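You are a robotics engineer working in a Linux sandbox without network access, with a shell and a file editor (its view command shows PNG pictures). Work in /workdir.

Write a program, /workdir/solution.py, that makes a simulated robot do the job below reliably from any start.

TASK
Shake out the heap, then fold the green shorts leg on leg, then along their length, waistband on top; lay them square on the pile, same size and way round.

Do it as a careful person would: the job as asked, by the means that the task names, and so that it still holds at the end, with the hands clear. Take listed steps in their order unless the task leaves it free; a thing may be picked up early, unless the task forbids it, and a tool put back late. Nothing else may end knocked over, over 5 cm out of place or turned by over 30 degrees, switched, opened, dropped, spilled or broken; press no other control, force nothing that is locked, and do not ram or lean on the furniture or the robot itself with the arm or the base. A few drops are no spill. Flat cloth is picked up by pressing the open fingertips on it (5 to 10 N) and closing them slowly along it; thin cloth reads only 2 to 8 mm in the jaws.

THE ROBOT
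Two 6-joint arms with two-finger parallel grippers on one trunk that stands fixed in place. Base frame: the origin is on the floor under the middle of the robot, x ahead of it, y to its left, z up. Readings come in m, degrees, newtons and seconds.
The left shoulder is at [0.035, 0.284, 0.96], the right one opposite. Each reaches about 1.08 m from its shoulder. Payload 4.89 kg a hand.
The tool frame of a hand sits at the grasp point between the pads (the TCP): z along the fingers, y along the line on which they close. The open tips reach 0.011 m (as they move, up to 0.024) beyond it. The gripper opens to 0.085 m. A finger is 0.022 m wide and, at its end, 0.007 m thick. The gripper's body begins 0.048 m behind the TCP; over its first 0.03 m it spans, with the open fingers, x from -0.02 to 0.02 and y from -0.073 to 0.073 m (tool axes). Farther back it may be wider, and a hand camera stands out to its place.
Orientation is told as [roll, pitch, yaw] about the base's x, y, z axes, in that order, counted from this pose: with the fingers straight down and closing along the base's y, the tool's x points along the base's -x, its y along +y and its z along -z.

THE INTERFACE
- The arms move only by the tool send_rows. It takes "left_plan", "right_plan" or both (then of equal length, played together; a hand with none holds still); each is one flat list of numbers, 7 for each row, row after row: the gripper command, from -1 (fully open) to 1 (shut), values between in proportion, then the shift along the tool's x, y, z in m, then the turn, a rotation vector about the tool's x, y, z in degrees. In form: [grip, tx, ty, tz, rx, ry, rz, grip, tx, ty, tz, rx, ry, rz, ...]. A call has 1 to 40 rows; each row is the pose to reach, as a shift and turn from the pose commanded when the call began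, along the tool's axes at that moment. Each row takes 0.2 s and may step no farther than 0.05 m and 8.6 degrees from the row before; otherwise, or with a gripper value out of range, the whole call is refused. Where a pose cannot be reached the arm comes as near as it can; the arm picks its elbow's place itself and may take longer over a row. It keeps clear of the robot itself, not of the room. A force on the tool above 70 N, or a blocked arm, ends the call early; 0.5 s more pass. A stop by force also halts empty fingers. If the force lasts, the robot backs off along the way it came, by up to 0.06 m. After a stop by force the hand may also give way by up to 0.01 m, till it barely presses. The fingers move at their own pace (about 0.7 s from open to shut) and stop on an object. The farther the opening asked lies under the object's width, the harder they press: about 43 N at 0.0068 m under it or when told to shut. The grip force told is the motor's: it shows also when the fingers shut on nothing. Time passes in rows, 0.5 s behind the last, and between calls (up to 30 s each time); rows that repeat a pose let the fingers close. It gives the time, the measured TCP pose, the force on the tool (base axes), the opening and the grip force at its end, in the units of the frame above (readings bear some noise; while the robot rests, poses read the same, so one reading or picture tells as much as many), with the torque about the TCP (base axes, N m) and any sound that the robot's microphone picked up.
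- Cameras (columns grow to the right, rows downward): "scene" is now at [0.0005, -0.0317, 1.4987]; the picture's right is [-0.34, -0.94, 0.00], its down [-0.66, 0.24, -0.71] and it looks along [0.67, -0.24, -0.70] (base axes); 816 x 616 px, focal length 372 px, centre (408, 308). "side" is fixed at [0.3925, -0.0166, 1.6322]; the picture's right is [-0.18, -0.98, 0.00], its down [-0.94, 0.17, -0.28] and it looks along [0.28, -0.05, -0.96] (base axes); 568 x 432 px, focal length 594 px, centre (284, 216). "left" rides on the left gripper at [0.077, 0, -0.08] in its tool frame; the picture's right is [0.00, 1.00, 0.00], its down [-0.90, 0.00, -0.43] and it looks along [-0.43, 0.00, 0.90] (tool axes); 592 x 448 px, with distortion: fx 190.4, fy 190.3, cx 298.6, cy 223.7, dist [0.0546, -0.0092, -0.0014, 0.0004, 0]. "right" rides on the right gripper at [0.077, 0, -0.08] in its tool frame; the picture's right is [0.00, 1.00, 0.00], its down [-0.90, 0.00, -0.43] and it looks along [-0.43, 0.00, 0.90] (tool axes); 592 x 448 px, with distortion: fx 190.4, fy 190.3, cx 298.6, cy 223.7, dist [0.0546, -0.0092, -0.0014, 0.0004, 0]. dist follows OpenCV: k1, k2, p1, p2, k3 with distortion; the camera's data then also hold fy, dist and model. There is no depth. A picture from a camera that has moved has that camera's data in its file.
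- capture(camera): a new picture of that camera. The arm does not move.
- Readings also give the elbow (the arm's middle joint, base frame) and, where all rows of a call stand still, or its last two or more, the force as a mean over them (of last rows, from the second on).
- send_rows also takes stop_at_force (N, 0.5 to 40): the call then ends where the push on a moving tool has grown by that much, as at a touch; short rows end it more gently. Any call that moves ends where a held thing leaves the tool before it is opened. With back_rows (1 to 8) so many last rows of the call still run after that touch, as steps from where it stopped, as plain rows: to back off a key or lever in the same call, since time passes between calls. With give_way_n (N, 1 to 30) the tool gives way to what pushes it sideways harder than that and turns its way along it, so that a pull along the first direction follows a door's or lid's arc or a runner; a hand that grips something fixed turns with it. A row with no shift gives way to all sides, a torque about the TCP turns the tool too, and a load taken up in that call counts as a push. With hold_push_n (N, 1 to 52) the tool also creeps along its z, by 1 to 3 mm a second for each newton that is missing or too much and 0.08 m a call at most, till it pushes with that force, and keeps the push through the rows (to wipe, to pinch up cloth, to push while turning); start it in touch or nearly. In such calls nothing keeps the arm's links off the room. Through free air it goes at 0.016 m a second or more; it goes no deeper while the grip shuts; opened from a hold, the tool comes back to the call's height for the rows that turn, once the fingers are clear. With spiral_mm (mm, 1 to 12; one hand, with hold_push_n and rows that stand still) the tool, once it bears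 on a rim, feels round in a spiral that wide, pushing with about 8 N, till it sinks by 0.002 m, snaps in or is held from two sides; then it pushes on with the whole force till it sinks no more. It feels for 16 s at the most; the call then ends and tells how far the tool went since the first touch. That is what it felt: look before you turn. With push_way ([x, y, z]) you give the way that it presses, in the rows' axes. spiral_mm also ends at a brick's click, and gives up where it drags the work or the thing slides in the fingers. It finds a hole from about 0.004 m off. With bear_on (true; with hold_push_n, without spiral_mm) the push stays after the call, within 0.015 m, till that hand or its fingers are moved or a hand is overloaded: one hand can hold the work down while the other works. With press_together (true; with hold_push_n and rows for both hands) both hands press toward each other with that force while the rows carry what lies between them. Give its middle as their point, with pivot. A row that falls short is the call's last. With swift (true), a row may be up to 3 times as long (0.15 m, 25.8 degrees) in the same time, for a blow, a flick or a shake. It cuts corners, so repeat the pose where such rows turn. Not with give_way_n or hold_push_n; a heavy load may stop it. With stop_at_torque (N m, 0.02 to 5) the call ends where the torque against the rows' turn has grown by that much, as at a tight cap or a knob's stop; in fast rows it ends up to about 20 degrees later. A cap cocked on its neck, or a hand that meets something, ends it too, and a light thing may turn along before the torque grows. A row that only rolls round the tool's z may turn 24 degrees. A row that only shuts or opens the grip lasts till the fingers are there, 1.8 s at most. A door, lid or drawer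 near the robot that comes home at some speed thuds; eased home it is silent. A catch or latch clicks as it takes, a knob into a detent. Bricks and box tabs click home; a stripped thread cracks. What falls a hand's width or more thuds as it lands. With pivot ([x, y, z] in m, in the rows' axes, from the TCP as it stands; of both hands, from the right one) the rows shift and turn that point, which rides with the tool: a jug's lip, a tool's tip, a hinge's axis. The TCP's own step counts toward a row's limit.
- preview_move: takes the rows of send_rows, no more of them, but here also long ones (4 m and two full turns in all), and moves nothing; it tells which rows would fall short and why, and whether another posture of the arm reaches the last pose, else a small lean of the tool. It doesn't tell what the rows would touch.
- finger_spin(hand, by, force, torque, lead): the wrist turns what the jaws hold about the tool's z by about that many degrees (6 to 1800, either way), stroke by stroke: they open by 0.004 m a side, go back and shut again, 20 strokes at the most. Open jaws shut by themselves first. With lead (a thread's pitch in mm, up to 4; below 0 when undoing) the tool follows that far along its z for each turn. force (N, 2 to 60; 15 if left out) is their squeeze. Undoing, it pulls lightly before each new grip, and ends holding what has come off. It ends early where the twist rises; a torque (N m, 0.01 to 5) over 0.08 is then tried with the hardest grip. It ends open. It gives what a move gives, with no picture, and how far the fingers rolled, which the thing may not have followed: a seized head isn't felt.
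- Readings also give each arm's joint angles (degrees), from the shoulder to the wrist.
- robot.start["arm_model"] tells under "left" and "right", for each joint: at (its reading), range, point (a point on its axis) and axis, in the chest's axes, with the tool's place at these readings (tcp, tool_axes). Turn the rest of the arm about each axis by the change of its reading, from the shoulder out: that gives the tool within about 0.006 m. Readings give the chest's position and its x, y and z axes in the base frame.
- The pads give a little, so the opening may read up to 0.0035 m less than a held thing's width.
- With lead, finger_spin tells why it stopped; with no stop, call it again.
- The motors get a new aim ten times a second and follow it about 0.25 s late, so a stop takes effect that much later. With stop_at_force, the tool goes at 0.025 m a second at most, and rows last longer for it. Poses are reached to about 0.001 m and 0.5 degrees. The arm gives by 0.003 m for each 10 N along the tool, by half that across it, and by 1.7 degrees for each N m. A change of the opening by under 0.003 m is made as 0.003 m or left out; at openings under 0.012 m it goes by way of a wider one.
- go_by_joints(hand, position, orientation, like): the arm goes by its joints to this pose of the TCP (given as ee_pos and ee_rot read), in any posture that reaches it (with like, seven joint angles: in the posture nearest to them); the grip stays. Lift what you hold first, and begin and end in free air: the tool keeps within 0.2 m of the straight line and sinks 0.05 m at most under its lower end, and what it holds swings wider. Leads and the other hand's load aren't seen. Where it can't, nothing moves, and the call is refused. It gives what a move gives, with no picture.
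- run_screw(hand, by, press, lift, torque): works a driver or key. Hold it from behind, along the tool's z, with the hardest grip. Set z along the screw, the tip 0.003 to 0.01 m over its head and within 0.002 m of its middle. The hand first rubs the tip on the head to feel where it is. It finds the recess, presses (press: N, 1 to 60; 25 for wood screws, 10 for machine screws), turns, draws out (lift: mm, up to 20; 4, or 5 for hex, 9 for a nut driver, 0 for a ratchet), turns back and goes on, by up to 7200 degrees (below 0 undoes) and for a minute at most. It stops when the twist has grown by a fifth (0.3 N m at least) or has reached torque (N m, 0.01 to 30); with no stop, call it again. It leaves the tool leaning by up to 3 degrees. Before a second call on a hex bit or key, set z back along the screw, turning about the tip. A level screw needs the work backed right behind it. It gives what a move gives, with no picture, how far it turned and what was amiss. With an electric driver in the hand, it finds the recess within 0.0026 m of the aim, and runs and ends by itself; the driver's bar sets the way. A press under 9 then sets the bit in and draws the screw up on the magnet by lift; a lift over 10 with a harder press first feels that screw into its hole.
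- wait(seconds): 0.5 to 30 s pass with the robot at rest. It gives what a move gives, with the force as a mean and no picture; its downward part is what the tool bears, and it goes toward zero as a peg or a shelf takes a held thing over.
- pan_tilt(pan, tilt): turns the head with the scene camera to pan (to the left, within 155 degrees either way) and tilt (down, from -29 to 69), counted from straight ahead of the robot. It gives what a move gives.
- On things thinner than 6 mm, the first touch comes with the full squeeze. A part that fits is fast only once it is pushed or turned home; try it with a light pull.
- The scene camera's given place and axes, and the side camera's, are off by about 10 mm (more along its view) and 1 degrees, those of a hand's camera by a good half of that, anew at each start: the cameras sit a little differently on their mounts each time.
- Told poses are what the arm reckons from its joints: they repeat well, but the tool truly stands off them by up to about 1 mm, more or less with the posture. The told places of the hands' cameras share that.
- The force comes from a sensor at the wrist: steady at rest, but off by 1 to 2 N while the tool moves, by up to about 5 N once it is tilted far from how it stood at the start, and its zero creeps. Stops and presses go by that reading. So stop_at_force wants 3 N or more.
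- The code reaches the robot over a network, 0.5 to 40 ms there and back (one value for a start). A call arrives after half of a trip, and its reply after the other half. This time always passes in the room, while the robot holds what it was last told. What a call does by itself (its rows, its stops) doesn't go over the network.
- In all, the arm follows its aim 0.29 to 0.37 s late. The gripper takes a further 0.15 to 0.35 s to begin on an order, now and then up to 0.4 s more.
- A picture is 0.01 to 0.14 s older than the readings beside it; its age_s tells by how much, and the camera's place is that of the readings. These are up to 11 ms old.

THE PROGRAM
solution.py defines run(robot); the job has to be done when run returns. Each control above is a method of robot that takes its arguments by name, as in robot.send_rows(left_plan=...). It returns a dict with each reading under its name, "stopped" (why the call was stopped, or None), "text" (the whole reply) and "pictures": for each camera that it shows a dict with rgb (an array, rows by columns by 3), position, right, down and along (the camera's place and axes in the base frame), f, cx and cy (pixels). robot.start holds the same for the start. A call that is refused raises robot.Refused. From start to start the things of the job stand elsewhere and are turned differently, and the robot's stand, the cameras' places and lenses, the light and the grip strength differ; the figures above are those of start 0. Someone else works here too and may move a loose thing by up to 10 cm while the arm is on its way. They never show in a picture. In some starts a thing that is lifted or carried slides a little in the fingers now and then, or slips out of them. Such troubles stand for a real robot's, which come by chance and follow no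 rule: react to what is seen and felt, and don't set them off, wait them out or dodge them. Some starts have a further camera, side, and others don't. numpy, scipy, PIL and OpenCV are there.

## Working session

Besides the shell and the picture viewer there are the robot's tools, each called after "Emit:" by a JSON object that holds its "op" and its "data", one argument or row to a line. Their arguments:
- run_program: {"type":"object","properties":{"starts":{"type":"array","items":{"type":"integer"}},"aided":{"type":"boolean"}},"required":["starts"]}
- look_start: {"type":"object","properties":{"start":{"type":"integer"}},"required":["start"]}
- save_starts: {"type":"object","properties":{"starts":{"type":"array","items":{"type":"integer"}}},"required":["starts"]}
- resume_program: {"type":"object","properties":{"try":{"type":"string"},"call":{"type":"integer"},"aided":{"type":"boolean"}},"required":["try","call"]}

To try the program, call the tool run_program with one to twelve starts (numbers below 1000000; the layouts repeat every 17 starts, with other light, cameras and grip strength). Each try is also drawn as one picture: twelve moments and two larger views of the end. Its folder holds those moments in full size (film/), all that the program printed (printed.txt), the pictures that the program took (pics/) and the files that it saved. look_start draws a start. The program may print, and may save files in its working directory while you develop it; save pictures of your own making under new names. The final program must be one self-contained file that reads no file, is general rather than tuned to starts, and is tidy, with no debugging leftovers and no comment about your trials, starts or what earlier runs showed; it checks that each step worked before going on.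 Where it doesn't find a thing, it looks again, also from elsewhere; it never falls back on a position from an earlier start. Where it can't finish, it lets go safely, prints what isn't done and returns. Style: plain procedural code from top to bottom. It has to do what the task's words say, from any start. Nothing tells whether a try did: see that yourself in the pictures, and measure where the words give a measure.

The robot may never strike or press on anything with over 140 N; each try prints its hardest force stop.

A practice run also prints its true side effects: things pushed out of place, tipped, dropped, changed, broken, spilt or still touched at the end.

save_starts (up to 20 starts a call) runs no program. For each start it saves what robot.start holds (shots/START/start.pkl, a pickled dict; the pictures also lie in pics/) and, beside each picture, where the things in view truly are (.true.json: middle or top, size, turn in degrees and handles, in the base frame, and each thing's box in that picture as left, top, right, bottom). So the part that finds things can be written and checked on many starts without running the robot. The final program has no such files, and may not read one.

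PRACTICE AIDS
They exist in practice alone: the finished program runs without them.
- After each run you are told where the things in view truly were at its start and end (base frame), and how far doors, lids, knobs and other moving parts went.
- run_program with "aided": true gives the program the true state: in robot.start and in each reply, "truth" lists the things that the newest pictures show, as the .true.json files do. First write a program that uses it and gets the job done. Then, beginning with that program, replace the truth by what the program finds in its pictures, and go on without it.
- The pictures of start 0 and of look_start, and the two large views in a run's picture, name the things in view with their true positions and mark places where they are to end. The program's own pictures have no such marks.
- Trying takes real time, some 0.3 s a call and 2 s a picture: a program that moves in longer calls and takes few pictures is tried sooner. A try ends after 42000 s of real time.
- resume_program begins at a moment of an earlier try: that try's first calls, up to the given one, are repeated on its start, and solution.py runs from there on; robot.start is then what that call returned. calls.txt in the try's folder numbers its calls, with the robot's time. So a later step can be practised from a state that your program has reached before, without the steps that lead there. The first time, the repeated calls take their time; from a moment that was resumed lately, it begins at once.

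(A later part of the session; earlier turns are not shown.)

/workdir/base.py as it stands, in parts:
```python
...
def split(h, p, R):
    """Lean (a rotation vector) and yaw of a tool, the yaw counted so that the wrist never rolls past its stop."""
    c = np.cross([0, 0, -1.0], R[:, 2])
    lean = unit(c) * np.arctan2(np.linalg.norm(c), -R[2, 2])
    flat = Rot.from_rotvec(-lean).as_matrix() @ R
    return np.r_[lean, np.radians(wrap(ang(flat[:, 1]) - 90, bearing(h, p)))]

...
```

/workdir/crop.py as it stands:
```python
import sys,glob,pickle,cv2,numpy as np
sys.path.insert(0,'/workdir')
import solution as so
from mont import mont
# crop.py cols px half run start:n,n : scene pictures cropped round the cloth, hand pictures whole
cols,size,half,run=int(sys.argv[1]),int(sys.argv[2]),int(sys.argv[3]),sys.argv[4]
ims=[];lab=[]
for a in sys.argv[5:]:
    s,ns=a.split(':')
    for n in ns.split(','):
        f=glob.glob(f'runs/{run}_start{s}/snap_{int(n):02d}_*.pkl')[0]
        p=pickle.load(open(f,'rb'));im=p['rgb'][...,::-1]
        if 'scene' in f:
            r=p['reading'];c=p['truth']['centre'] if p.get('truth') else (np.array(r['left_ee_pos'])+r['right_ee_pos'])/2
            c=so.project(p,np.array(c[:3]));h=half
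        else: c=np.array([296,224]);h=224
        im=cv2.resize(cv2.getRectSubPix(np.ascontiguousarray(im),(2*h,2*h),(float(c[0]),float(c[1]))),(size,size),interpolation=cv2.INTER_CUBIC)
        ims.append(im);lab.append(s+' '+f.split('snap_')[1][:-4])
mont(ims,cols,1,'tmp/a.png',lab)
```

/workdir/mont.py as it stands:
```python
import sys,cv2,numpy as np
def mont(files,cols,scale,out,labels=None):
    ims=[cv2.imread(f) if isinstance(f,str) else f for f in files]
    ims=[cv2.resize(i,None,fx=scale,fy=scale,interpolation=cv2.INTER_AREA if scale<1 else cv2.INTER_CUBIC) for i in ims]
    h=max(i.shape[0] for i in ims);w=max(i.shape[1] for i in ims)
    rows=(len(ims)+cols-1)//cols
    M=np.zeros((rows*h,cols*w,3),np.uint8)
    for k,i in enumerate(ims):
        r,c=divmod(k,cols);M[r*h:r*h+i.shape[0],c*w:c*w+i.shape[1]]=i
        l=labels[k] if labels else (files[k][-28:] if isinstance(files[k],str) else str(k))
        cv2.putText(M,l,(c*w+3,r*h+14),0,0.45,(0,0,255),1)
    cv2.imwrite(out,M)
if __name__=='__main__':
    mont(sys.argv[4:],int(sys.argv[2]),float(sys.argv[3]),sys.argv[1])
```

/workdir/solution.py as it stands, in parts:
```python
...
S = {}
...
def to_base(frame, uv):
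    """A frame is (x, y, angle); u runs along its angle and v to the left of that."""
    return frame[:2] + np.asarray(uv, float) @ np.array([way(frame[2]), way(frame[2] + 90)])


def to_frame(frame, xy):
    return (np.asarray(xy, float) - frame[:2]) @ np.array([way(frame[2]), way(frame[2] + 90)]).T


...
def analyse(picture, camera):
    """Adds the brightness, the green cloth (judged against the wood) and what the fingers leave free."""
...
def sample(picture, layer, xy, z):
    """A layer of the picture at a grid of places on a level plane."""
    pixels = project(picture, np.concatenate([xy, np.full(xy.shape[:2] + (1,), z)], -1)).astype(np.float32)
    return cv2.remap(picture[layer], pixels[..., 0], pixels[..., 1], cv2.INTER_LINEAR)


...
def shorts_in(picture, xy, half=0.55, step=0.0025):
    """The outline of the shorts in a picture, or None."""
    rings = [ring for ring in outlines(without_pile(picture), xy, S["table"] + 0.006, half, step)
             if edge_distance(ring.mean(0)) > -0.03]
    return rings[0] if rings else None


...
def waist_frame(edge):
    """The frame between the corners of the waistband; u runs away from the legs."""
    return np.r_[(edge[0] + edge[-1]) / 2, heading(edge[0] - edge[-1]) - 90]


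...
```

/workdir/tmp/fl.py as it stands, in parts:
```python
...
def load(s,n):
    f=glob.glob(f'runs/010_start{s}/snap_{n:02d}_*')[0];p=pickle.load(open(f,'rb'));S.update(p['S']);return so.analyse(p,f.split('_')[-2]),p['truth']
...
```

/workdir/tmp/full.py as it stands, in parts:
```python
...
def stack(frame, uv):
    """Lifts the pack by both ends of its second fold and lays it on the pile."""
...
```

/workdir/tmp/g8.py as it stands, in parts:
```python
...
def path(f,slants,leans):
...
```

View /workdir/tmp/a.png

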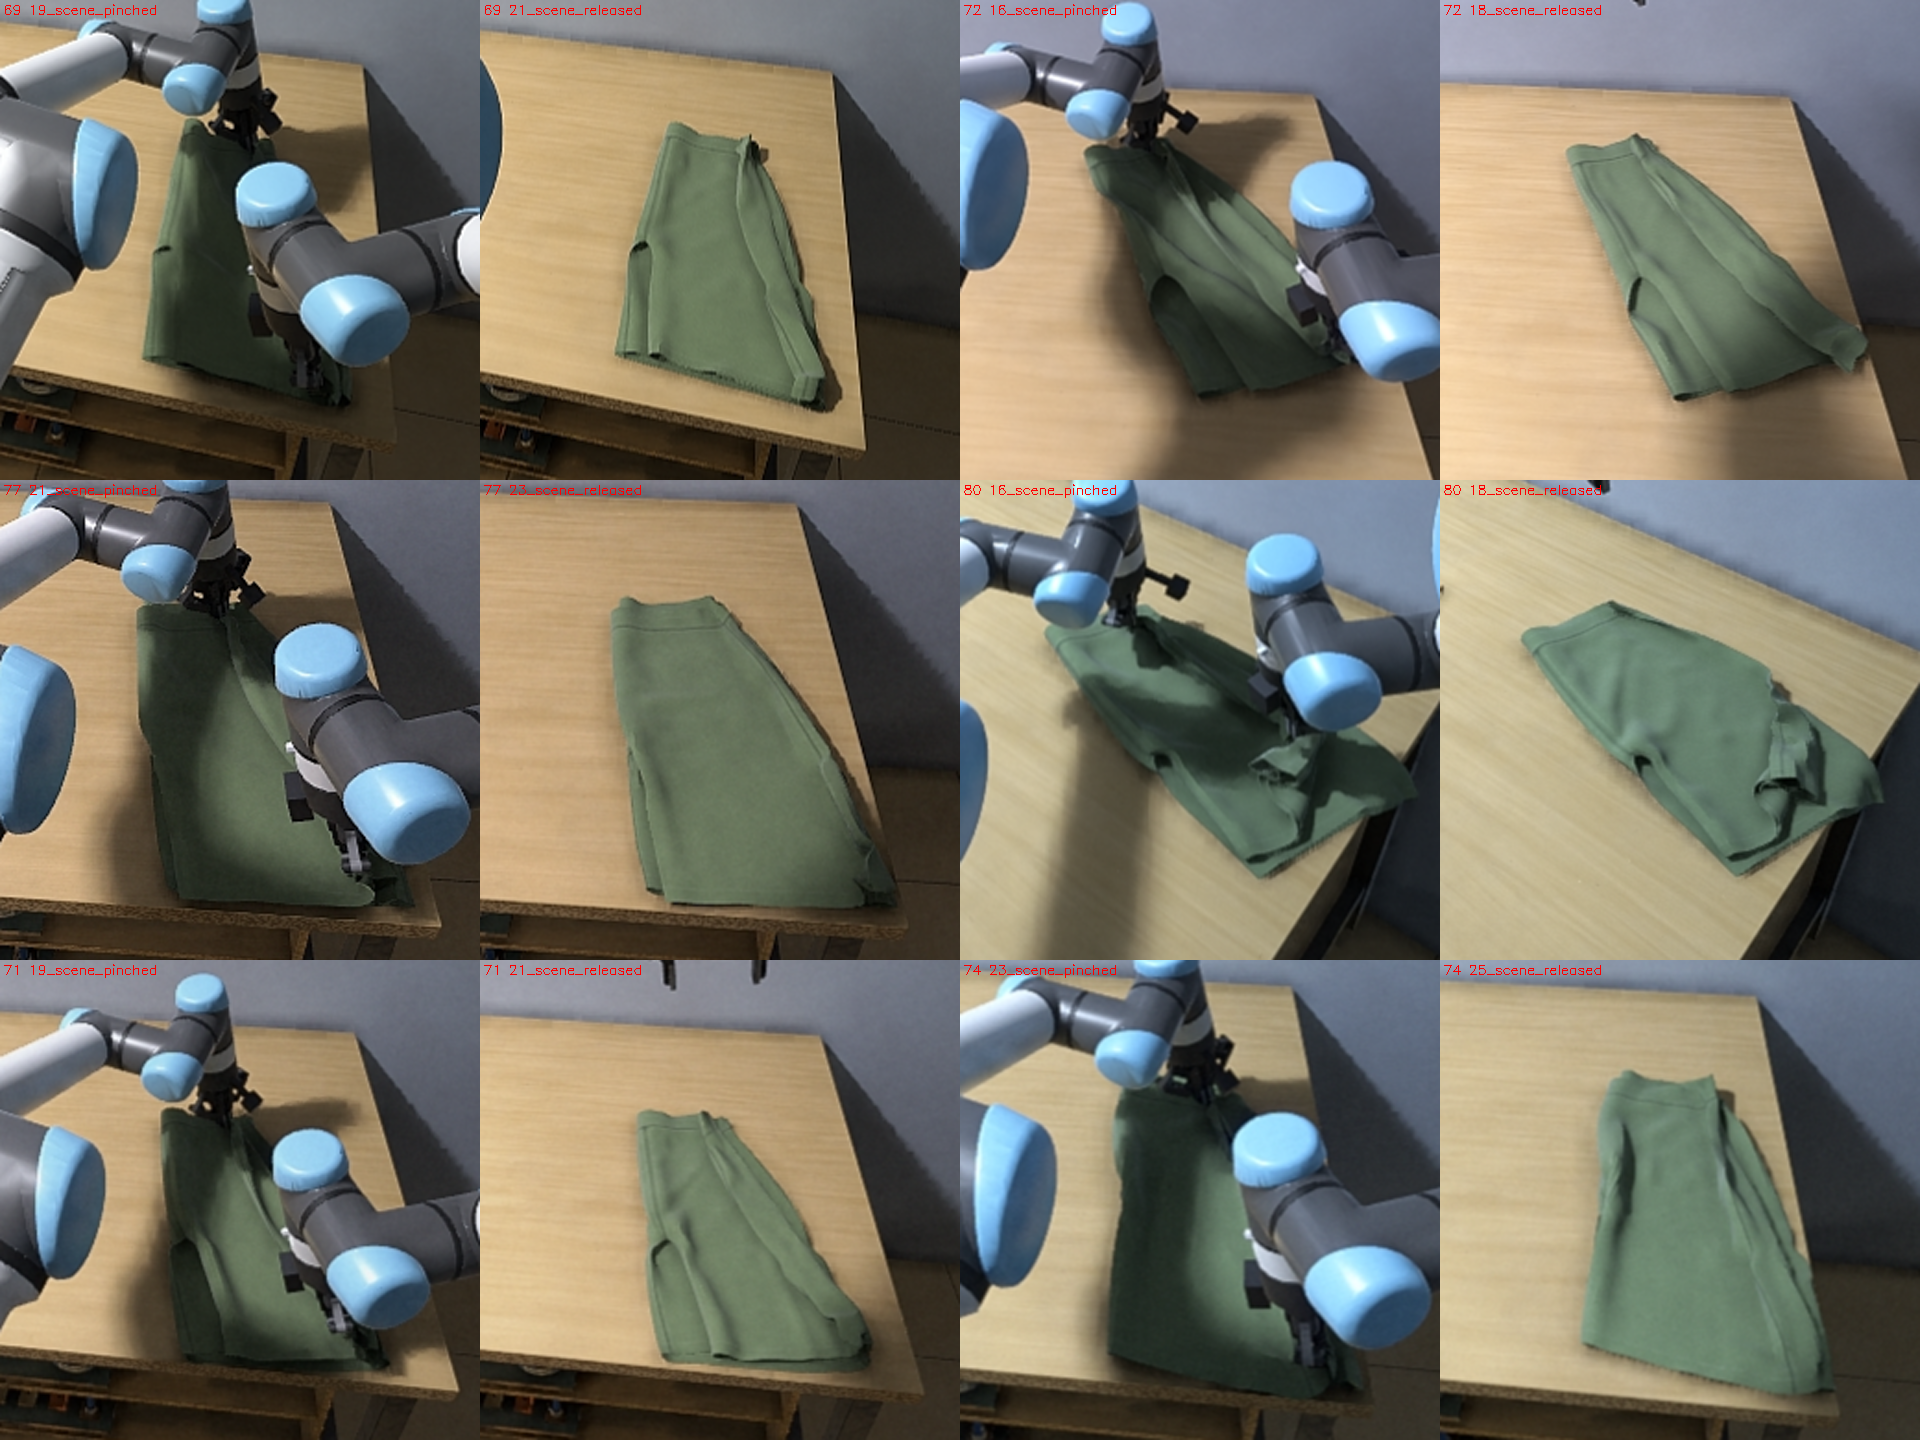

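```bash
cd /workdir && python tv.py 4 460 019 68:26,27 78:18,20 82:26,27 84:15 70:16 74:21 77:19 71:15 72:12; grep -E "^\[(places|edge|no waist|survey)" runs/019_start84/log.txt runs/019_start80/log.txt runs/019_start71/log.txt | cut -c1-330
```

```text
runs/019_start84/log.txt:[survey level 0.77 pile [ 0.643  0.703 -8.572] edges [(0, 1.39), (180, -0.58), (-90, 0.18)] work [0.77423939 0.07758881]] real 65 t 22.9 | l [0.778, 0.504, 1.111, -56.9, -0.029, -0.138] f [-0.1, -0.1, -0.3] w 0.0853 | r [0.52, -0.373, 1.1, 45.0, 0.283, -0.141] f [-0.1, 0.1, 0.3] w 0.0853
runs/019_start84/log.txt:[places [(5.5, [0.99, 0.1, 0.0]), (4.5, [0.99, 0.12, 0.0]), (3.8, [1.0, 0.14, 0.0]), (3.8, [1.0, 0.15, 0.0]), (4.0, [1.0, 0.15, 0.0])]] real 65 t 22.9 | l [0.778, 0.504, 1.111, -56.9, -0.029, -0.138] f [-0.1, -0.1, -0.3] w 0.0853 | r [0.52, -0.373, 1.1, 45.0, 0.283, -0.141] f [-0.1, 0.1, 0.3] w 0.0853
runs/019_start84/log.txt:[places [(5.5, [0.99, 0.1, 0.0]), (4.5, [0.99, 0.12, 0.0]), (3.9, [1.0, 0.14, 0.0]), (4.0, [1.0, 0.14, 0.0]), (4.2, [1.0, 0.14, 0.0])]] real 67 t 22.9 | l [0.778, 0.504, 1.111, -56.9, -0.029, -0.138] f [-0.1, -0.1, -0.3] w 0.0853 | r [0.52, -0.373, 1.1, 45.0, 0.283, -0.141] f [-0.1, 0.1, 0.3] w 0.0853
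runs/019_start84/log.txt:[edge 0.74 seam 0.75 chord 0.377 crook 0.015 filled 1.00] real 2303 t 125.3 | l [0.639, 0.414, 0.857, 69.856, 15.01, 0.089] f [0.2, 0.1, -0.5] w 0.0028 | r [0.825, 0.088, 1.016, -0.321, 17.433, 9.305] f [-1.5, -0.3, -1.8] w 0.0849
runs/019_start84/log.txt:[no waist] real 2303 t 125.3 | l [0.639, 0.414, 0.857, 69.856, 15.01, 0.089] f [0.2, 0.1, -0.5] w 0.0028 | r [0.825, 0.088, 1.016, -0.321, 17.433, 9.305] f [-1.5, -0.3, -1.8] w 0.0849
runs/019_start80/log.txt:[survey level 0.78 pile [  0.918   0.544 -28.763] edges [(135, -0.22), (-135, -0.13), (-45, 0.98)] work [ 0.56455379 -0.06397386]] real 77 t 26.1 | l [0.909, 0.304, 1.107, -72.562, 10.09, 0.22] f [0.2, 0.2, 0.4] w 0.0853 | r [0.52, -0.514, 1.101, 45.1, 0.071, 0.071] f [-0.7, -0.6, 0.0] w 0.0853
runs/019_start80/log.txt:[places [(3.2, [0.86, 0.01, 25.0])]] real 77 t 26.1 | l [0.909, 0.304, 1.107, -72.562, 10.09, 0.22] f [0.2, 0.2, 0.4] w 0.0853 | r [0.52, -0.514, 1.101, 45.1, 0.071, 0.071] f [-0.7, -0.6, 0.0] w 0.0853
runs/019_start80/log.txt:[places [(3.6, [0.86, 0.01, 25.0])]] real 79 t 26.1 | l [0.909, 0.304, 1.107, -72.562, 10.09, 0.22] f [0.2, 0.2, 0.4] w 0.0853 | r [0.52, -0.514, 1.101, 45.1, 0.071, 0.071] f [-0.7, -0.6, 0.0] w 0.0853
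runs/019_start80/log.txt:[edge 0.03 seam 0.45 chord 0.400 crook 0.039 filled 0.88] real 1503 t 87.5 | l [0.769, -0.006, 1.021, 24.7, -0.223, 0.007] f [-0.5, 0.3, -0.4] w 0.0848 | r [0.703, -0.364, 0.858, -44.881, 13.645, 6.684] f [-0.3, -0.8, -0.2] w 0.0040
runs/019_start80/log.txt:[edge 0.97 seam 0.98 chord 0.373 crook 0.011 filled 1.00] real 1503 t 87.5 | l [0.769, -0.006, 1.021, 24.7, -0.223, 0.007] f [-0.5, 0.3, -0.4] w 0.0848 | r [0.703, -0.364, 0.858, -44.881, 13.645, 6.684] f [-0.3, -0.8, -0.2] w 0.0040
runs/019_start71/log.txt:[survey level 0.76 pile [ 0.495  0.529 10.986] edges [(0, 1.19), (180, -0.43), (-90, 0.32)] work [ 0.67097468 -0.06507821]] real 73 t 24.5 | l [0.671, 0.37, 1.111, -65.299, -0.342, 0.503] f [-0.4, 0.9, -1.0] w 0.0853 | r [0.52, -0.515, 1.102, 44.9, 0.071, 0.071] f [-0.1, 0.6, -0.3] w 0.0853
runs/019_start71/log.txt:[places [(4.6, [0.89, -0.04, 0.0]), (3.2, [0.91, -0.01, 0.0]), (2.3, [0.91, 0.04, 5.0]), (2.0, [0.92, 0.07, 5.0]), (2.0, [0.94, 0.11, 5.0])]] real 74 t 24.5 | l [0.671, 0.37, 1.111, -65.299, -0.342, 0.503] f [-0.4, 0.9, -1.0] w 0.0853 | r [0.52, -0.515, 1.102, 44.9, 0.071, 0.071] f [-0.1, 0.6, -0.3] w 0.
runs/019_start71/log.txt:[places [(4.6, [0.89, -0.04, 0.0]), (3.2, [0.91, -0.01, 0.0]), (2.3, [0.91, 0.04, 5.0]), (2.0, [0.92, 0.07, 5.0]), (2.0, [0.93, 0.1, 5.0])]] real 75 t 24.5 | l [0.671, 0.37, 1.111, -65.299, -0.342, 0.503] f [-0.4, 0.9, -1.0] w 0.0853 | r [0.52, -0.515, 1.102, 44.9, 0.071, 0.071] f [-0.1, 0.6, -0.3] w 0.0
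runs/019_start71/log.txt:[edge 0.75 seam 0.77 chord 0.382 crook 0.004 filled 1.00] real 2579 t 128.3 | l [0.481, 0.308, 0.858, 75.189, 14.96, 1.165] f [0.2, 0.7, -0.1] w 0.0027 | r [0.813, 0.017, 1.022, 4.858, 4.258, 1.864] f [0.3, 0.6, 0.0] w 0.0853
```

View /workdir/tmp/a.png

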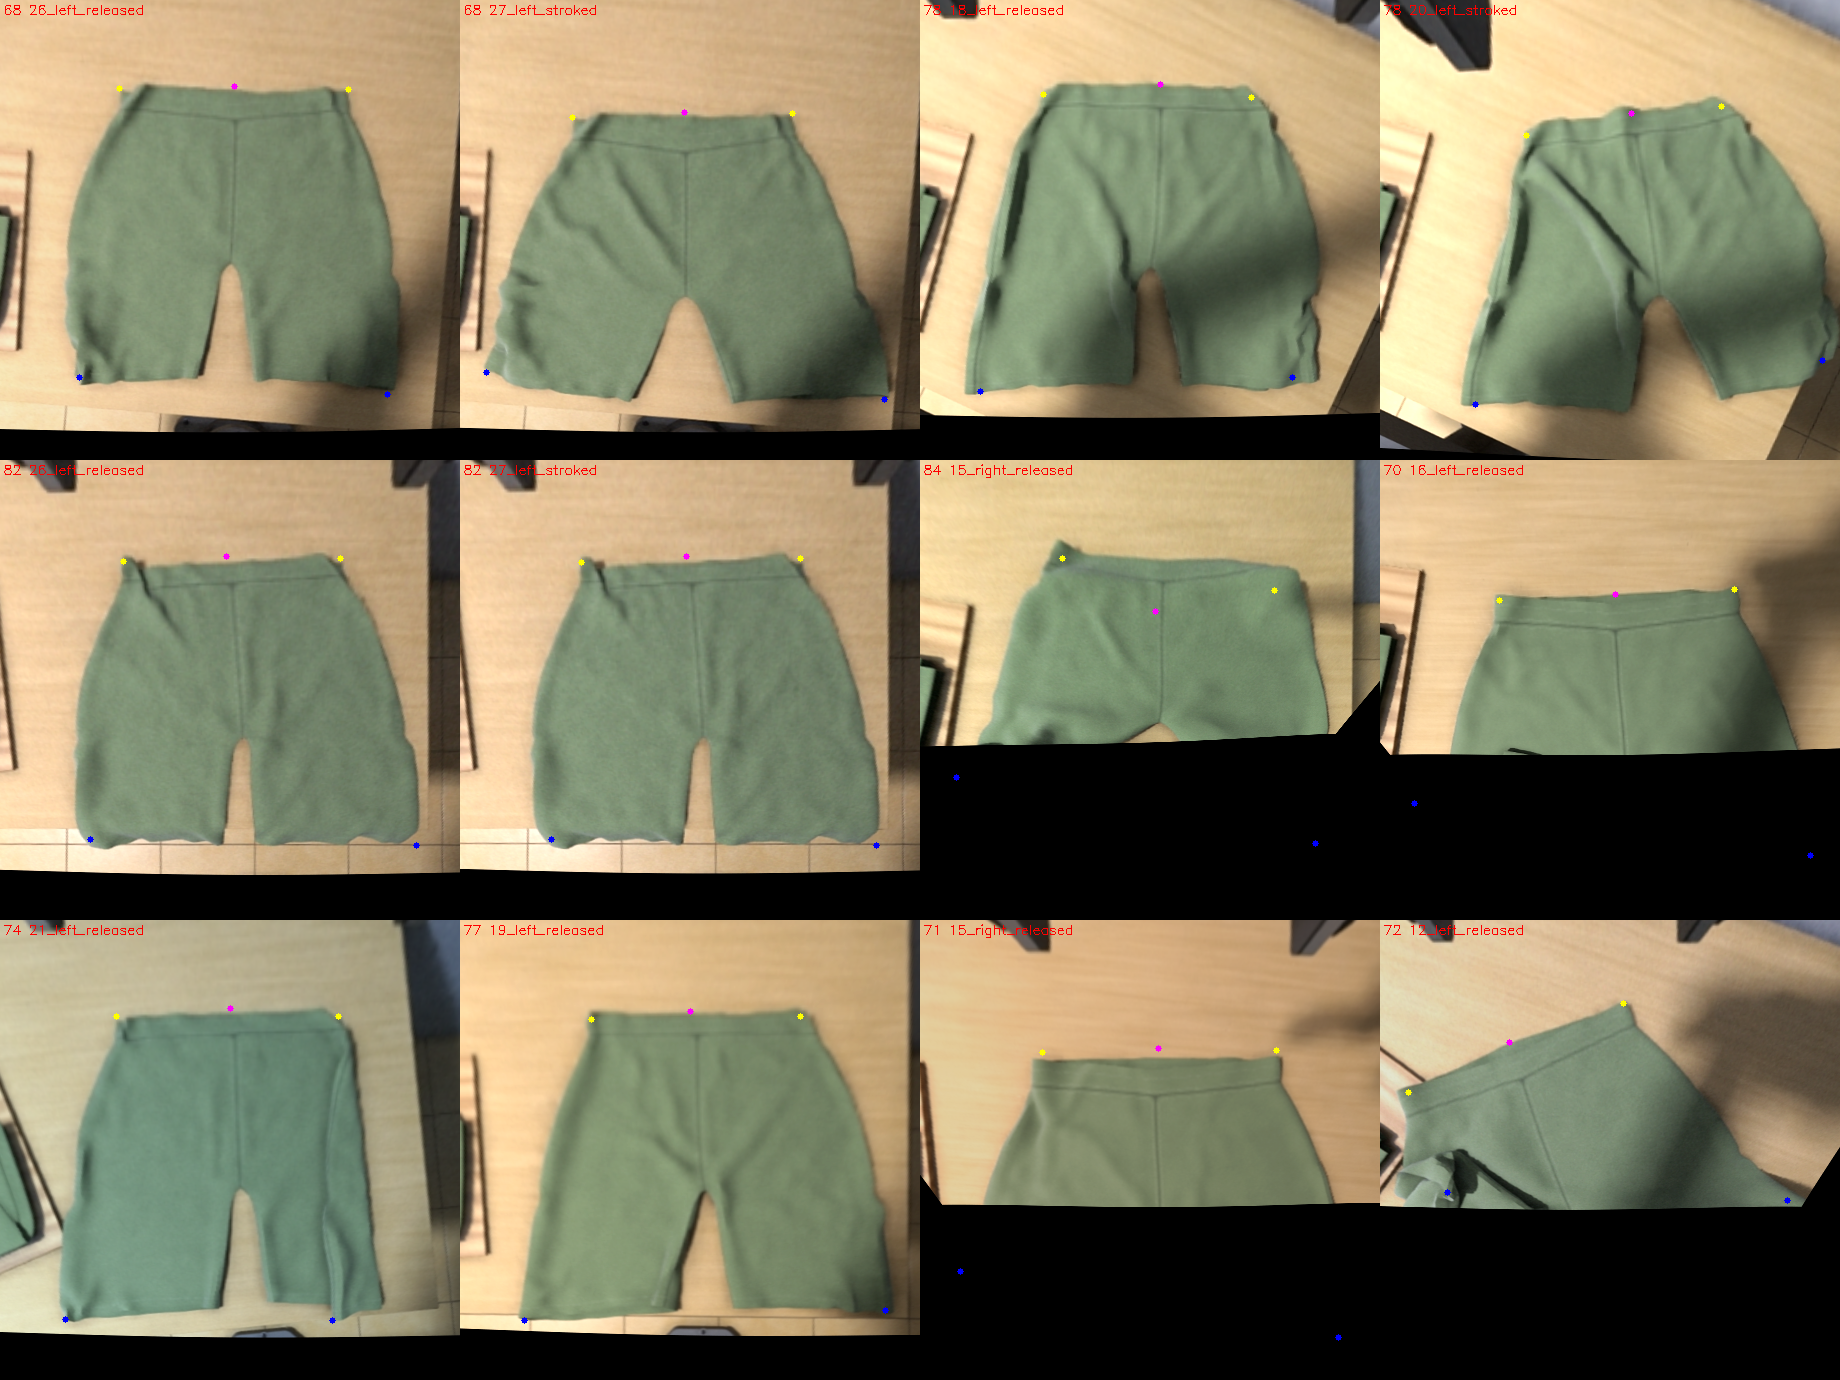

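```bash
cd /workdir && grep -v "^    " runs/019_start68/log.txt | sed -n '/^\[corners/,/^\[trouble/p' | head -9 | cut -c1-290; echo; grep -v "^    " runs/019_start70/log.txt | sed -n '/^\[corners/,/^\[trouble/p' | cut -c1-290; echo;  grep -v "^    " runs/019_start82/log.txt | sed -n '/^\[hang/,/^\[trouble/p' | head -9 | cut -c1-290; echo; grep -v "^    " runs/019_start84/log.txt | sed -n '/^\[no waist/,/^\[trouble/p' | cut -c1-290; grep -h "^\[stop" runs/019*/log.txt | cut -c1-110 | sed 's/[0-9.]\+/N/g' | sort | uniq -c
```

```text
[corners [[-0.001, -0.001], [-0.002, -0.0]]] real 1691 t 92.2 | l [0.815, 0.133, 1.081, 16.7, 0.125, -0.067] f [-0.3, 0.3, 0.3] w 0.0853 | r [0.52, -0.376, 1.102, 44.9, 0.071, -0.071] f [0.7, 0.7, -0.2] w 0.0853
[at] real 1720 t 97.0 | l [0.764, 0.284, 0.765, -22.898, -1.973, 0.725] f [-0.6, 1.4, 2.9] w 0.0443 | r [0.858, -0.021, 0.766, 57.002, -1.005, -1.732] f [0.2, 0.0, 1.5] w 0.0443
[pinched] real 2034 t 104.6 | l [0.765, 0.282, 0.767, -23.097, -1.55, 0.444] f [-0.3, -3.9, 7.3] w 0.0067 | r [0.857, -0.019, 0.767, 57.293, -1.231, -0.992] f [-3.8, 5.1, 6.9] w 0.0057
[stop stopped in row 1 (right hand): the force on the tool changed by as much as was asked; the commanded pose now lies on the row's line, as far along as the tool got] real 2170 t 109.9 | l [0.51, 0.214, 1.363, -34.7, -0.411, 0.285] f [-0.2, 0.7, 0.0] w 0.0040 | r [0.535, -0.1, 1.361, 44.
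[stretched 0.315 -0.5] real 2170 t 109.9 | l [0.51, 0.214, 1.363, -34.7, -0.411, 0.285] f [-0.2, 0.7, 0.0] w 0.0040 | r [0.535, -0.1, 1.361, 44.703, -0.004, -0.849] f [0.0, -1.0, -2.6] w 0.0040
[trouble the left hand has no cloth] real 2237 t 112.8 | l [0.51, 0.213, 1.362, -34.7, -0.329, 0.228] f [-0.3, 0.9, 0.3] w 0.0000 | r [0.535, -0.1, 1.362, 44.702, -0.004, -0.707] f [0.0, 0.0, -2.6] w 0.0040
[corners [[-0.004, -0.004], [-0.003, -0.001]]] real 4717 t 211.3 | l [0.806, 0.095, 1.081, 1.8, 0.203, -0.094] f [-0.1, 1.3, -0.4] w 0.0848 | r [0.52, -0.377, 1.101, 45.1, 0.071, 0.071] f [-0.2, 0.3, -0.2] w 0.0853
[at] real 4749 t 215.9 | l [0.798, 0.235, 0.766, -38.602, -1.657, 1.451] f [-0.4, 0.3, 1.7] w 0.0447 | r [0.807, -0.046, 0.766, 41.201, -1.213, -1.195] f [-0.2, -0.6, 2.4] w 0.0441
[pinched] real 4969 t 223.6 | l [0.798, 0.234, 0.767, -38.899, -1.386, 0.99] f [-0.2, -1.8, 7.1] w 0.0063 | r [0.807, -0.044, 0.767, 41.298, -1.109, -0.708] f [-1.2, 1.6, 7.0] w 0.0067

[corners [[0.006, 0.007], [0.003, 0.001]]] real 2087 t 122.6 | l [0.811, 0.07, 1.082, 2.026, 9.319, -3.043] f [-0.6, -0.3, -1.6] w 0.0852 | r [0.521, -0.38, 1.1, 45.1, 0.141, 0.142] f [-0.1, 0.2, 0.1] w 0.0852
[at] real 2137 t 127.7 | l [0.859, 0.226, 0.766, -38.003, -1.453, 1.389] f [0.7, 0.8, 1.2] w 0.0447 | r [0.87, -0.102, 0.766, 42.4, -1.477, -1.349] f [-0.4, 0.3, 1.1] w 0.0441
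[pinched] real 2386 t 135.3 | l [0.859, 0.223, 0.768, -38.397, -1.457, 0.899] f [-2.3, -5.2, 7.5] w 0.0060 | r [0.87, -0.101, 0.768, 42.395, -1.532, -0.992] f [-0.9, 2.1, 7.1] w 0.0021
[stop stopped in row 1 (left hand): the force on the tool changed by as much as was asked; the commanded pose now lies on the row's line, as far along as the tool got] real 2534 t 141.7 | l [0.551, 0.24, 1.36, -39.8, 0.128, 0.154] f [-0.5, 0.6, -2.7] w 0.0045 | r [0.547, -0.103, 1.363, 39.
[trouble the right hand has no cloth] real 2534 t 141.7 | l [0.551, 0.24, 1.36, -39.8, 0.128, 0.154] f [-0.5, 0.6, -2.7] w 0.0045 | r [0.547, -0.103, 1.363, 39.743, 4.507, 1.931] f [-0.5, -0.2, 0.5] w 0.0000

[hang 0.325] real 642 t 65.7 | l [0.756, 0.016, 1.518, 70.335, 55.559, -22.163] f [0.7, -0.3, -1.4] w 0.0065 | r [0.52, -0.31, 1.101, 45.4, -0.07, -0.071] f [1.4, -0.3, 0.1] w 0.0852
[at] real 939 t 74.8 | l [0.774, 0.439, 0.84, 69.97, 0.011, -19.957] f [-0.6, 0.2, -0.3] w 0.0056 | r [0.694, 0.172, 0.766, -114.2, 1.066, 2.372] f [0.7, 0.0, 0.7] w 0.0504
[pinched] real 1076 t 78.6 | l [0.774, 0.439, 0.84, 69.97, 0.011, -19.957] f [-0.4, 0.3, -0.6] w 0.0056 | r [0.694, 0.173, 0.767, -114.0, 1.098, 2.467] f [1.4, 1.2, 6.7] w 0.0079
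[stop stopped in row 2 (left hand): the force on the tool changed by as much as was asked; the commanded pose now lies on the row's line, as far along as the tool got] real 1274 t 84.9 | l [0.73, 0.312, 1.367, 69.66, 20.175, -4.211] f [-0.2, 0.3, -2.0] w 0.0056 | r [0.728, -0.031, 1.362, -
[stretched 0.336 -0.5] real 1274 t 84.9 | l [0.73, 0.312, 1.367, 69.66, 20.175, -4.211] f [-0.2, 0.3, -2.0] w 0.0056 | r [0.728, -0.031, 1.362, -70.023, 31.778, 13.815] f [1.0, 0.8, 1.0] w 0.0012
[trouble the right hand has no cloth] real 1322 t 86.4 | l [0.729, 0.312, 1.367, 69.66, 20.175, -4.211] f [0.7, 0.0, -2.5] w 0.0056 | r [0.728, -0.032, 1.362, -69.923, 31.753, 13.87] f [0.0, 0.7, 0.8] w 0.0000
[hang 0.525] real 2117 t 122.3 | l [0.761, 0.016, 1.516, 70.029, 55.16, -22.353] f [1.2, -0.4, -1.2] w 0.0040 | r [0.52, -0.31, 1.101, 45.3, -0.142, 0.141] f [0.1, 0.3, 0.3] w 0.0852
[at] real 2336 t 130.6 | l [0.77, 0.438, 1.016, 69.877, -0.059, -20.05] f [-0.5, 0.8, -0.9] w 0.0040 | r [0.732, 0.086, 0.768, -75.702, -0.397, 1.963] f [0.5, -0.1, 4.6] w 0.0504
[pinched] real 2478 t 134.4 | l [0.77, 0.438, 1.016, 69.877, -0.059, -20.05] f [-0.7, 0.9, -1.2] w 0.0040 | r [0.732, 0.087, 0.772, -75.402, -0.407, 1.961] f [0.9, -0.3, 7.9] w 0.0108

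[no waist] real 2303 t 125.3 | l [0.639, 0.414, 0.857, 69.856, 15.01, 0.089] f [0.2, 0.1, -0.5] w 0.0028 | r [0.825, 0.088, 1.016, -0.321, 17.433, 9.305] f [-1.5, -0.3, -1.8] w 0.0849
[at] real 2373 t 128.6 | l [0.639, 0.414, 0.857, 69.856, 15.01, 0.089] f [-0.1, -0.2, -0.5] w 0.0028 | r [0.985, -0.014, 0.766, 4.2, 37.998, 2.79] f [-3.2, -1.6, -2.3] w 0.0499
[pinched] real 2442 t 131.7 | l [0.639, 0.414, 0.857, 69.856, 15.01, 0.089] f [0.0, 0.0, -0.9] w 0.0028 | r [0.991, -0.014, 0.765, 4.1, 38.501, 2.76] f [-6.1, -2.3, 4.8] w 0.0000
[at] real 2498 t 134.3 | l [0.639, 0.414, 0.857, 69.856, 15.01, 0.089] f [-0.1, 0.2, -0.7] w 0.0028 | r [0.985, -0.014, 0.767, 3.666, 37.828, 2.338] f [-3.5, -1.3, -2.7] w 0.0623
[pinched] real 2571 t 137.6 | l [0.639, 0.414, 0.857, 69.856, 15.01, 0.089] f [0.0, 0.0, -0.7] w 0.0028 | r [0.99, -0.014, 0.765, 3.6, 37.925, 2.386] f [-4.5, -2.4, 4.4] w 0.0000
[at] real 2631 t 140.3 | l [0.639, 0.414, 0.857, 69.856, 15.01, 0.089] f [-0.2, 0.1, -0.9] w 0.0028 | r [0.984, -0.016, 0.768, 4.1, 37.903, 2.717] f [-3.0, -1.7, -2.9] w 0.0741
[pinched] real 2724 t 144.3 | l [0.639, 0.414, 0.857, 69.856, 15.01, 0.089] f [0.0, 0.1, -0.9] w 0.0028 | r [0.991, -0.014, 0.765, 4.069, 38.191, 2.887] f [-1.9, 0.4, 3.7] w 0.0000
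[released] real 2889 t 148.9 | l [0.639, 0.414, 0.857, 69.856, 15.01, 0.089] f [0.1, -0.1, -0.6] w 0.0028 | r [0.99, -0.015, 0.92, 4.069, 37.792, 2.859] f [-3.1, -1.3, -3.8] w 0.0357
[trouble the fingers catch no cloth] real 2889 t 148.9 | l [0.639, 0.414, 0.857, 69.856, 15.01, 0.089] f [0.1, -0.1, -0.6] w 0.0028 | r [0.99, -0.015, 0.92, 4.069, 37.792, 2.859] f [-3.1, -1.3, -3.8] w 0.0357
     32 [stop stopped in row N (left hand): the force on the tool changed by as much as was asked; the commanded pose 
     11 [stop stopped in row N (right hand): the force on the tool changed by as much as was asked; the commanded pose
```

```bash
cd /workdir && cat > e7.py <<'E'
import sys,glob,pickle,numpy as np,json
sys.path.insert(0,'/workdir')
import solution as so
p=pickle.load(open('runs/019_start77/snap_30_left_released.pkl','rb'));print(p['truth'])
for t in json.load(open(glob.glob('shots/1/pics/*scene.true.json')[0])): print(t)
p=pickle.load(open(glob.glob('runs/019_start84/snap_15_*')[0],'rb'));so.S.update(p['S']);so.S['reading']=p['reading'];print(p['S']['flat'],p['truth']['own_corners'])
q=so.analyse(p,'right');ring=so.shorts_in(q,so.to_base(so.S['flat'],[-.13,0]),.4,.002);print(ring[::12].round(3).tolist())
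E
python e7.py; grep -A1 -E "^\[(see spread|at|pinched)" runs/019_start84/log.txt | tail -20 | grep "^    H" | cut -c1-200
```

```text
{'name': 'green hiking shorts', 'centre': [0.646, 0.371, 0.793], 'corners': [[0.526, 0.487, 0.811], [0.544, 0.229, 0.806], [0.75, 0.233, 0.806], [0.787, 0.501, 0.787]], 'top_z': 0.819, 'own_corners': [[0.749, 0.234, 0.793], [0.698, 0.266, 0.782], [0.762, 0.361, 0.805], [0.793, 0.344, 0.79]], 'lies_open': 0.29, 'neck': [0.788, 0.489, 0.8]}
time_s
things
[1.   0.14 0.  ] [[0.642, 0.443, 0.845], [0.539, -0.119, 0.74], [0.936, -0.055, 0.741], [0.987, 0.278, 0.747]]
[[0.695, 0.352], [0.696, 0.304], [0.696, 0.256], [0.697, 0.208], [0.711, 0.164], [0.729, 0.121], [0.7, 0.085], [0.703, 0.038], [0.706, -0.01], [0.708, -0.057], [0.71, -0.105], [0.728, -0.138], [0.775, -0.132], [0.821, -0.121], [0.868, -0.113], [0.915, -0.104], [0.96, -0.091], [0.974, -0.05], [0.982, -0.003], [0.984, 0.044], [0.985, 0.09], [0.986, 0.137], [0.988, 0.184], [0.992, 0.232], [1.009, 0.276], [0.982, 0.302], [0.943, 0.325], [0.904, 0.351], [0.858, 0.362], [0.813, 0.374], [0.767, 0.386], [0.723, 0.397], [0.694, 0.393]]
    H [[0.698, 0.2, 0.756], [0.874, -0.15, 1.085]] W [[0.777, 0.035, 0.785], [0.702, 0.089, 0.742]] neck [0.671, 0.033, 0.772] open 0.34 top 1.103 corners [[0.698, 0.2, 0.756], [0.662, -0.056, 0.75], 
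    H [[0.703, 0.206, 0.762], [0.874, -0.149, 1.085]] W [[0.777, 0.035, 0.785], [0.702, 0.089, 0.741]] neck [0.67, 0.033, 0.772] open 0.33 top 1.103 corners [[0.703, 0.205, 0.747], [0.662, -0.056, 0.7
    H [[0.642, 0.443, 0.845], [0.539, -0.119, 0.74]] W [[0.936, -0.055, 0.741], [0.987, 0.278, 0.747]] neck [0.903, 0.131, 0.742] open 0.7 top 0.855 corners [[0.533, -0.134, 0.753], [0.923, -0.073, 0.
    H [[0.642, 0.443, 0.845], [0.539, -0.119, 0.74]] W [[0.936, -0.055, 0.741], [0.987, 0.278, 0.747]] neck [0.903, 0.131, 0.742] open 0.7 top 0.855 corners [[0.533, -0.134, 0.753], [0.923, -0.073, 0.
    H [[0.642, 0.442, 0.845], [0.539, -0.119, 0.74]] W [[0.936, -0.055, 0.741], [0.987, 0.278, 0.747]] neck [0.903, 0.131, 0.742] open 0.7 top 0.855 corners [[0.533, -0.134, 0.753], [0.923, -0.073, 0.
    H [[0.642, 0.442, 0.845], [0.539, -0.119, 0.74]] W [[0.936, -0.055, 0.741], [0.987, 0.278, 0.747]] neck [0.903, 0.131, 0.742] open 0.7 top 0.855 corners [[0.533, -0.134, 0.753], [0.923, -0.073, 0.
    H [[0.642, 0.442, 0.845], [0.539, -0.119, 0.74]] W [[0.936, -0.055, 0.741], [0.987, 0.278, 0.747]] neck [0.903, 0.131, 0.742] open 0.7 top 0.855 corners [[0.533, -0.134, 0.753], [0.923, -0.073, 0.
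    H [[0.642, 0.442, 0.845], [0.539, -0.119, 0.74]] W [[0.936, -0.055, 0.741], [0.987, 0.278, 0.747]] neck [0.903, 0.131, 0.742] open 0.7 top 0.855 corners [[0.533, -0.134, 0.753], [0.923, -0.073, 0.
    H [[0.642, 0.443, 0.845], [0.539, -0.119, 0.74]] W [[0.936, -0.055, 0.741], [0.987, 0.278, 0.747]] neck [0.903, 0.131, 0.742] open 0.7 top 0.855 corners [[0.533, -0.134, 0.753], [0.923, -0.073, 0.
```

```bash
cd /workdir && python -c "
import json,glob
for t in json.load(open(glob.glob('shots/1/pics/*scene.true.json')[0]))['things']: print(t)
"; cat > e8.py <<'E'
import sys,glob,pickle,numpy as np
sys.path.insert(0,'/workdir')
import solution as so
np.set_printoptions(precision=3,suppress=True,linewidth=200)
for f in sorted(glob.glob('runs/01[789]_start*/snap_*_left_released.pkl')):
    p=pickle.load(open(f,'rb'));t=p['truth']
    if t['centre'][2]<0.785 or t['lies_open']>.35 or t['lies_open']<.22 or t['top_z']>.9: continue
    P=p['S']['pile']
    print(f[5:24],'open',t['lies_open'],'top',t['top_z'],'corners',so.to_frame(P,np.array(t['corners'])[:,:2]).ravel(),'neck',so.to_frame(P,t['neck'][:2]))
E
python e8.py
```

```text
{'name': 'green hiking shorts', 'centre': [0.767, 0.003, 0.773], 'corners': [[0.64, -0.021, 0.743], [0.765, -0.132, 0.748], [0.888, -0.061, 0.75], [0.81, 0.126, 0.742]], 'top_z': 0.86, 'own_corners': [[0.72, 0.015, 0.741], [0.721, -0.102, 0.741], [0.829, -0.121, 0.745], [0.861, 0.027, 0.743]], 'lies_open': 0.19, 'neck': [0.785, -0.074, 0.741], 'box': [349, 276, 444, 348]}
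{'name': 'folded green shorts', 'centre': [0.671, 0.523, 0.773], 'size': [0.317, 0.278, 0.016], 'yaw': -104.0, 'tilt': 0, 'foot_top_z': [0.765, 0.781], 'box': [89, 294, 251, 393]}
{'name': 'folded green shorts', 'centre': [0.671, 0.534, 0.757], 'size': [0.317, 0.278, 0.016], 'yaw': -107.0, 'tilt': 0, 'foot_top_z': [0.746, 0.767], 'box': [131, 307, 251, 396]}
{'name': 'pile board', 'centre': [0.676, 0.528, 0.744], 'size': [0.34, 0.32, 0.009], 'yaw': -105.0, 'tilt': 0, 'foot_top_z': [0.74, 0.749], 'box': [80, 294, 278, 413]}
017_start37/snap_32 open 0.26 top 0.842 corners [ 0.005 -0.022  0.032 -0.232  0.211 -0.296  0.259 -0.017] neck [ 0.171 -0.018]
017_start42/snap_27 open 0.3 top 0.822 corners [ 0.007 -0.01   0.01  -0.27   0.212 -0.272  0.279 -0.008] neck [ 0.279 -0.008]
017_start47/snap_36 open 0.28 top 0.831 corners [ 0.015 -0.264  0.22  -0.288  0.279 -0.039  0.009 -0.019] neck [ 0.279 -0.047]
017_start49/snap_28 open 0.31 top 0.819 corners [ 0.004 -0.017  0.023 -0.311  0.211 -0.283  0.271 -0.007] neck [ 0.27  -0.012]
018_start58/snap_35 open 0.29 top 0.824 corners [ 0.01  -0.025  0.016 -0.283  0.208 -0.273  0.271 -0.016] neck [ 0.271 -0.016]
019_start69/snap_28 open 0.27 top 0.831 corners [ 0.023 -0.246  0.239 -0.262  0.266 -0.01   0.001 -0.018] neck [ 0.265 -0.019]
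019_start71/snap_28 open 0.28 top 0.827 corners [ 0.004 -0.027  0.02  -0.238  0.235 -0.234  0.271  0.   ] neck [ 0.271 -0.015]
019_start72/snap_25 open 0.26 top 0.837 corners [ 0.028 -0.247  0.224 -0.233  0.265  0.005  0.004 -0.017] neck [ 0.266 -0.013]
019_start74/snap_33 open 0.27 top 0.833 corners [ 0.007 -0.022  0.023 -0.263  0.229 -0.261  0.286 -0.047] neck [ 0.286 -0.054]
019_start77/snap_30 open 0.29 top 0.819 corners [ 0.015 -0.014  0.012 -0.273  0.218 -0.285  0.276 -0.021] neck [ 0.276 -0.033]
019_start80/snap_25 open 0.29 top 0.837 corners [ 0.007 -0.017  0.014 -0.273  0.217 -0.275  0.271 -0.009] neck [ 0.271 -0.016]
019_start81/snap_32 open 0.28 top 0.825 corners [ 0.01  -0.274  0.267 -0.23   0.257 -0.023  0.022 -0.015] neck [ 0.296 -0.068]
```

```bash
cd /workdir && python crop.py 4 460 120 019 68:25 82:25 78:17 74:20 69:17 72:14 77:18 81:20 && cp tmp/a.png tmp/b.png && cat > e9.py <<'E'
import sys,glob,pickle,cv2,numpy as np
sys.path.insert(0,'/workdir')
import solution as so
from mont import mont
# waist close-ups
ims=[];lab=[]
run=sys.argv[1]
for a in sys.argv[2:]:
  s,ns=a.split(':')
  for n in ns.split(','):
    f=glob.glob(f'runs/{run}_start{s}/snap_{int(n):02d}_*.pkl')[0]
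    p=pickle.load(open(f,'rb'));so.S.update(p['S']);p=so.analyse(p,f.split('_')[3])
    W=np.array(p['truth']['own_corners'])[2:,:2];W=W[np.argsort(-W[:,1])];fr=so.waist_frame(W)
    xy=so.to_base(fr,np.stack(np.meshgrid(np.linspace(.04,-.14,234),np.linspace(.24,-.24,624),indexing='ij'),-1))
    im=so.sample(p,'rgb',xy,.745)[...,::-1].astype(np.float32);g=np.median(im[so.sample(p,'green',xy,.745)>.5])
    ims.append(np.clip((im/g-.45)*230,0,255).astype(np.uint8));lab.append('%s %s %.3f'%(s,n,np.linalg.norm(W[0]-W[1])))
mont(ims,3,1,'tmp/a.png',lab)
E
python e9.py 019 68:13,24,26 82:24,26 78:16,18 74:19,21 69:16,18 72:13,15 81:19,21
```

```text
(no output)
```

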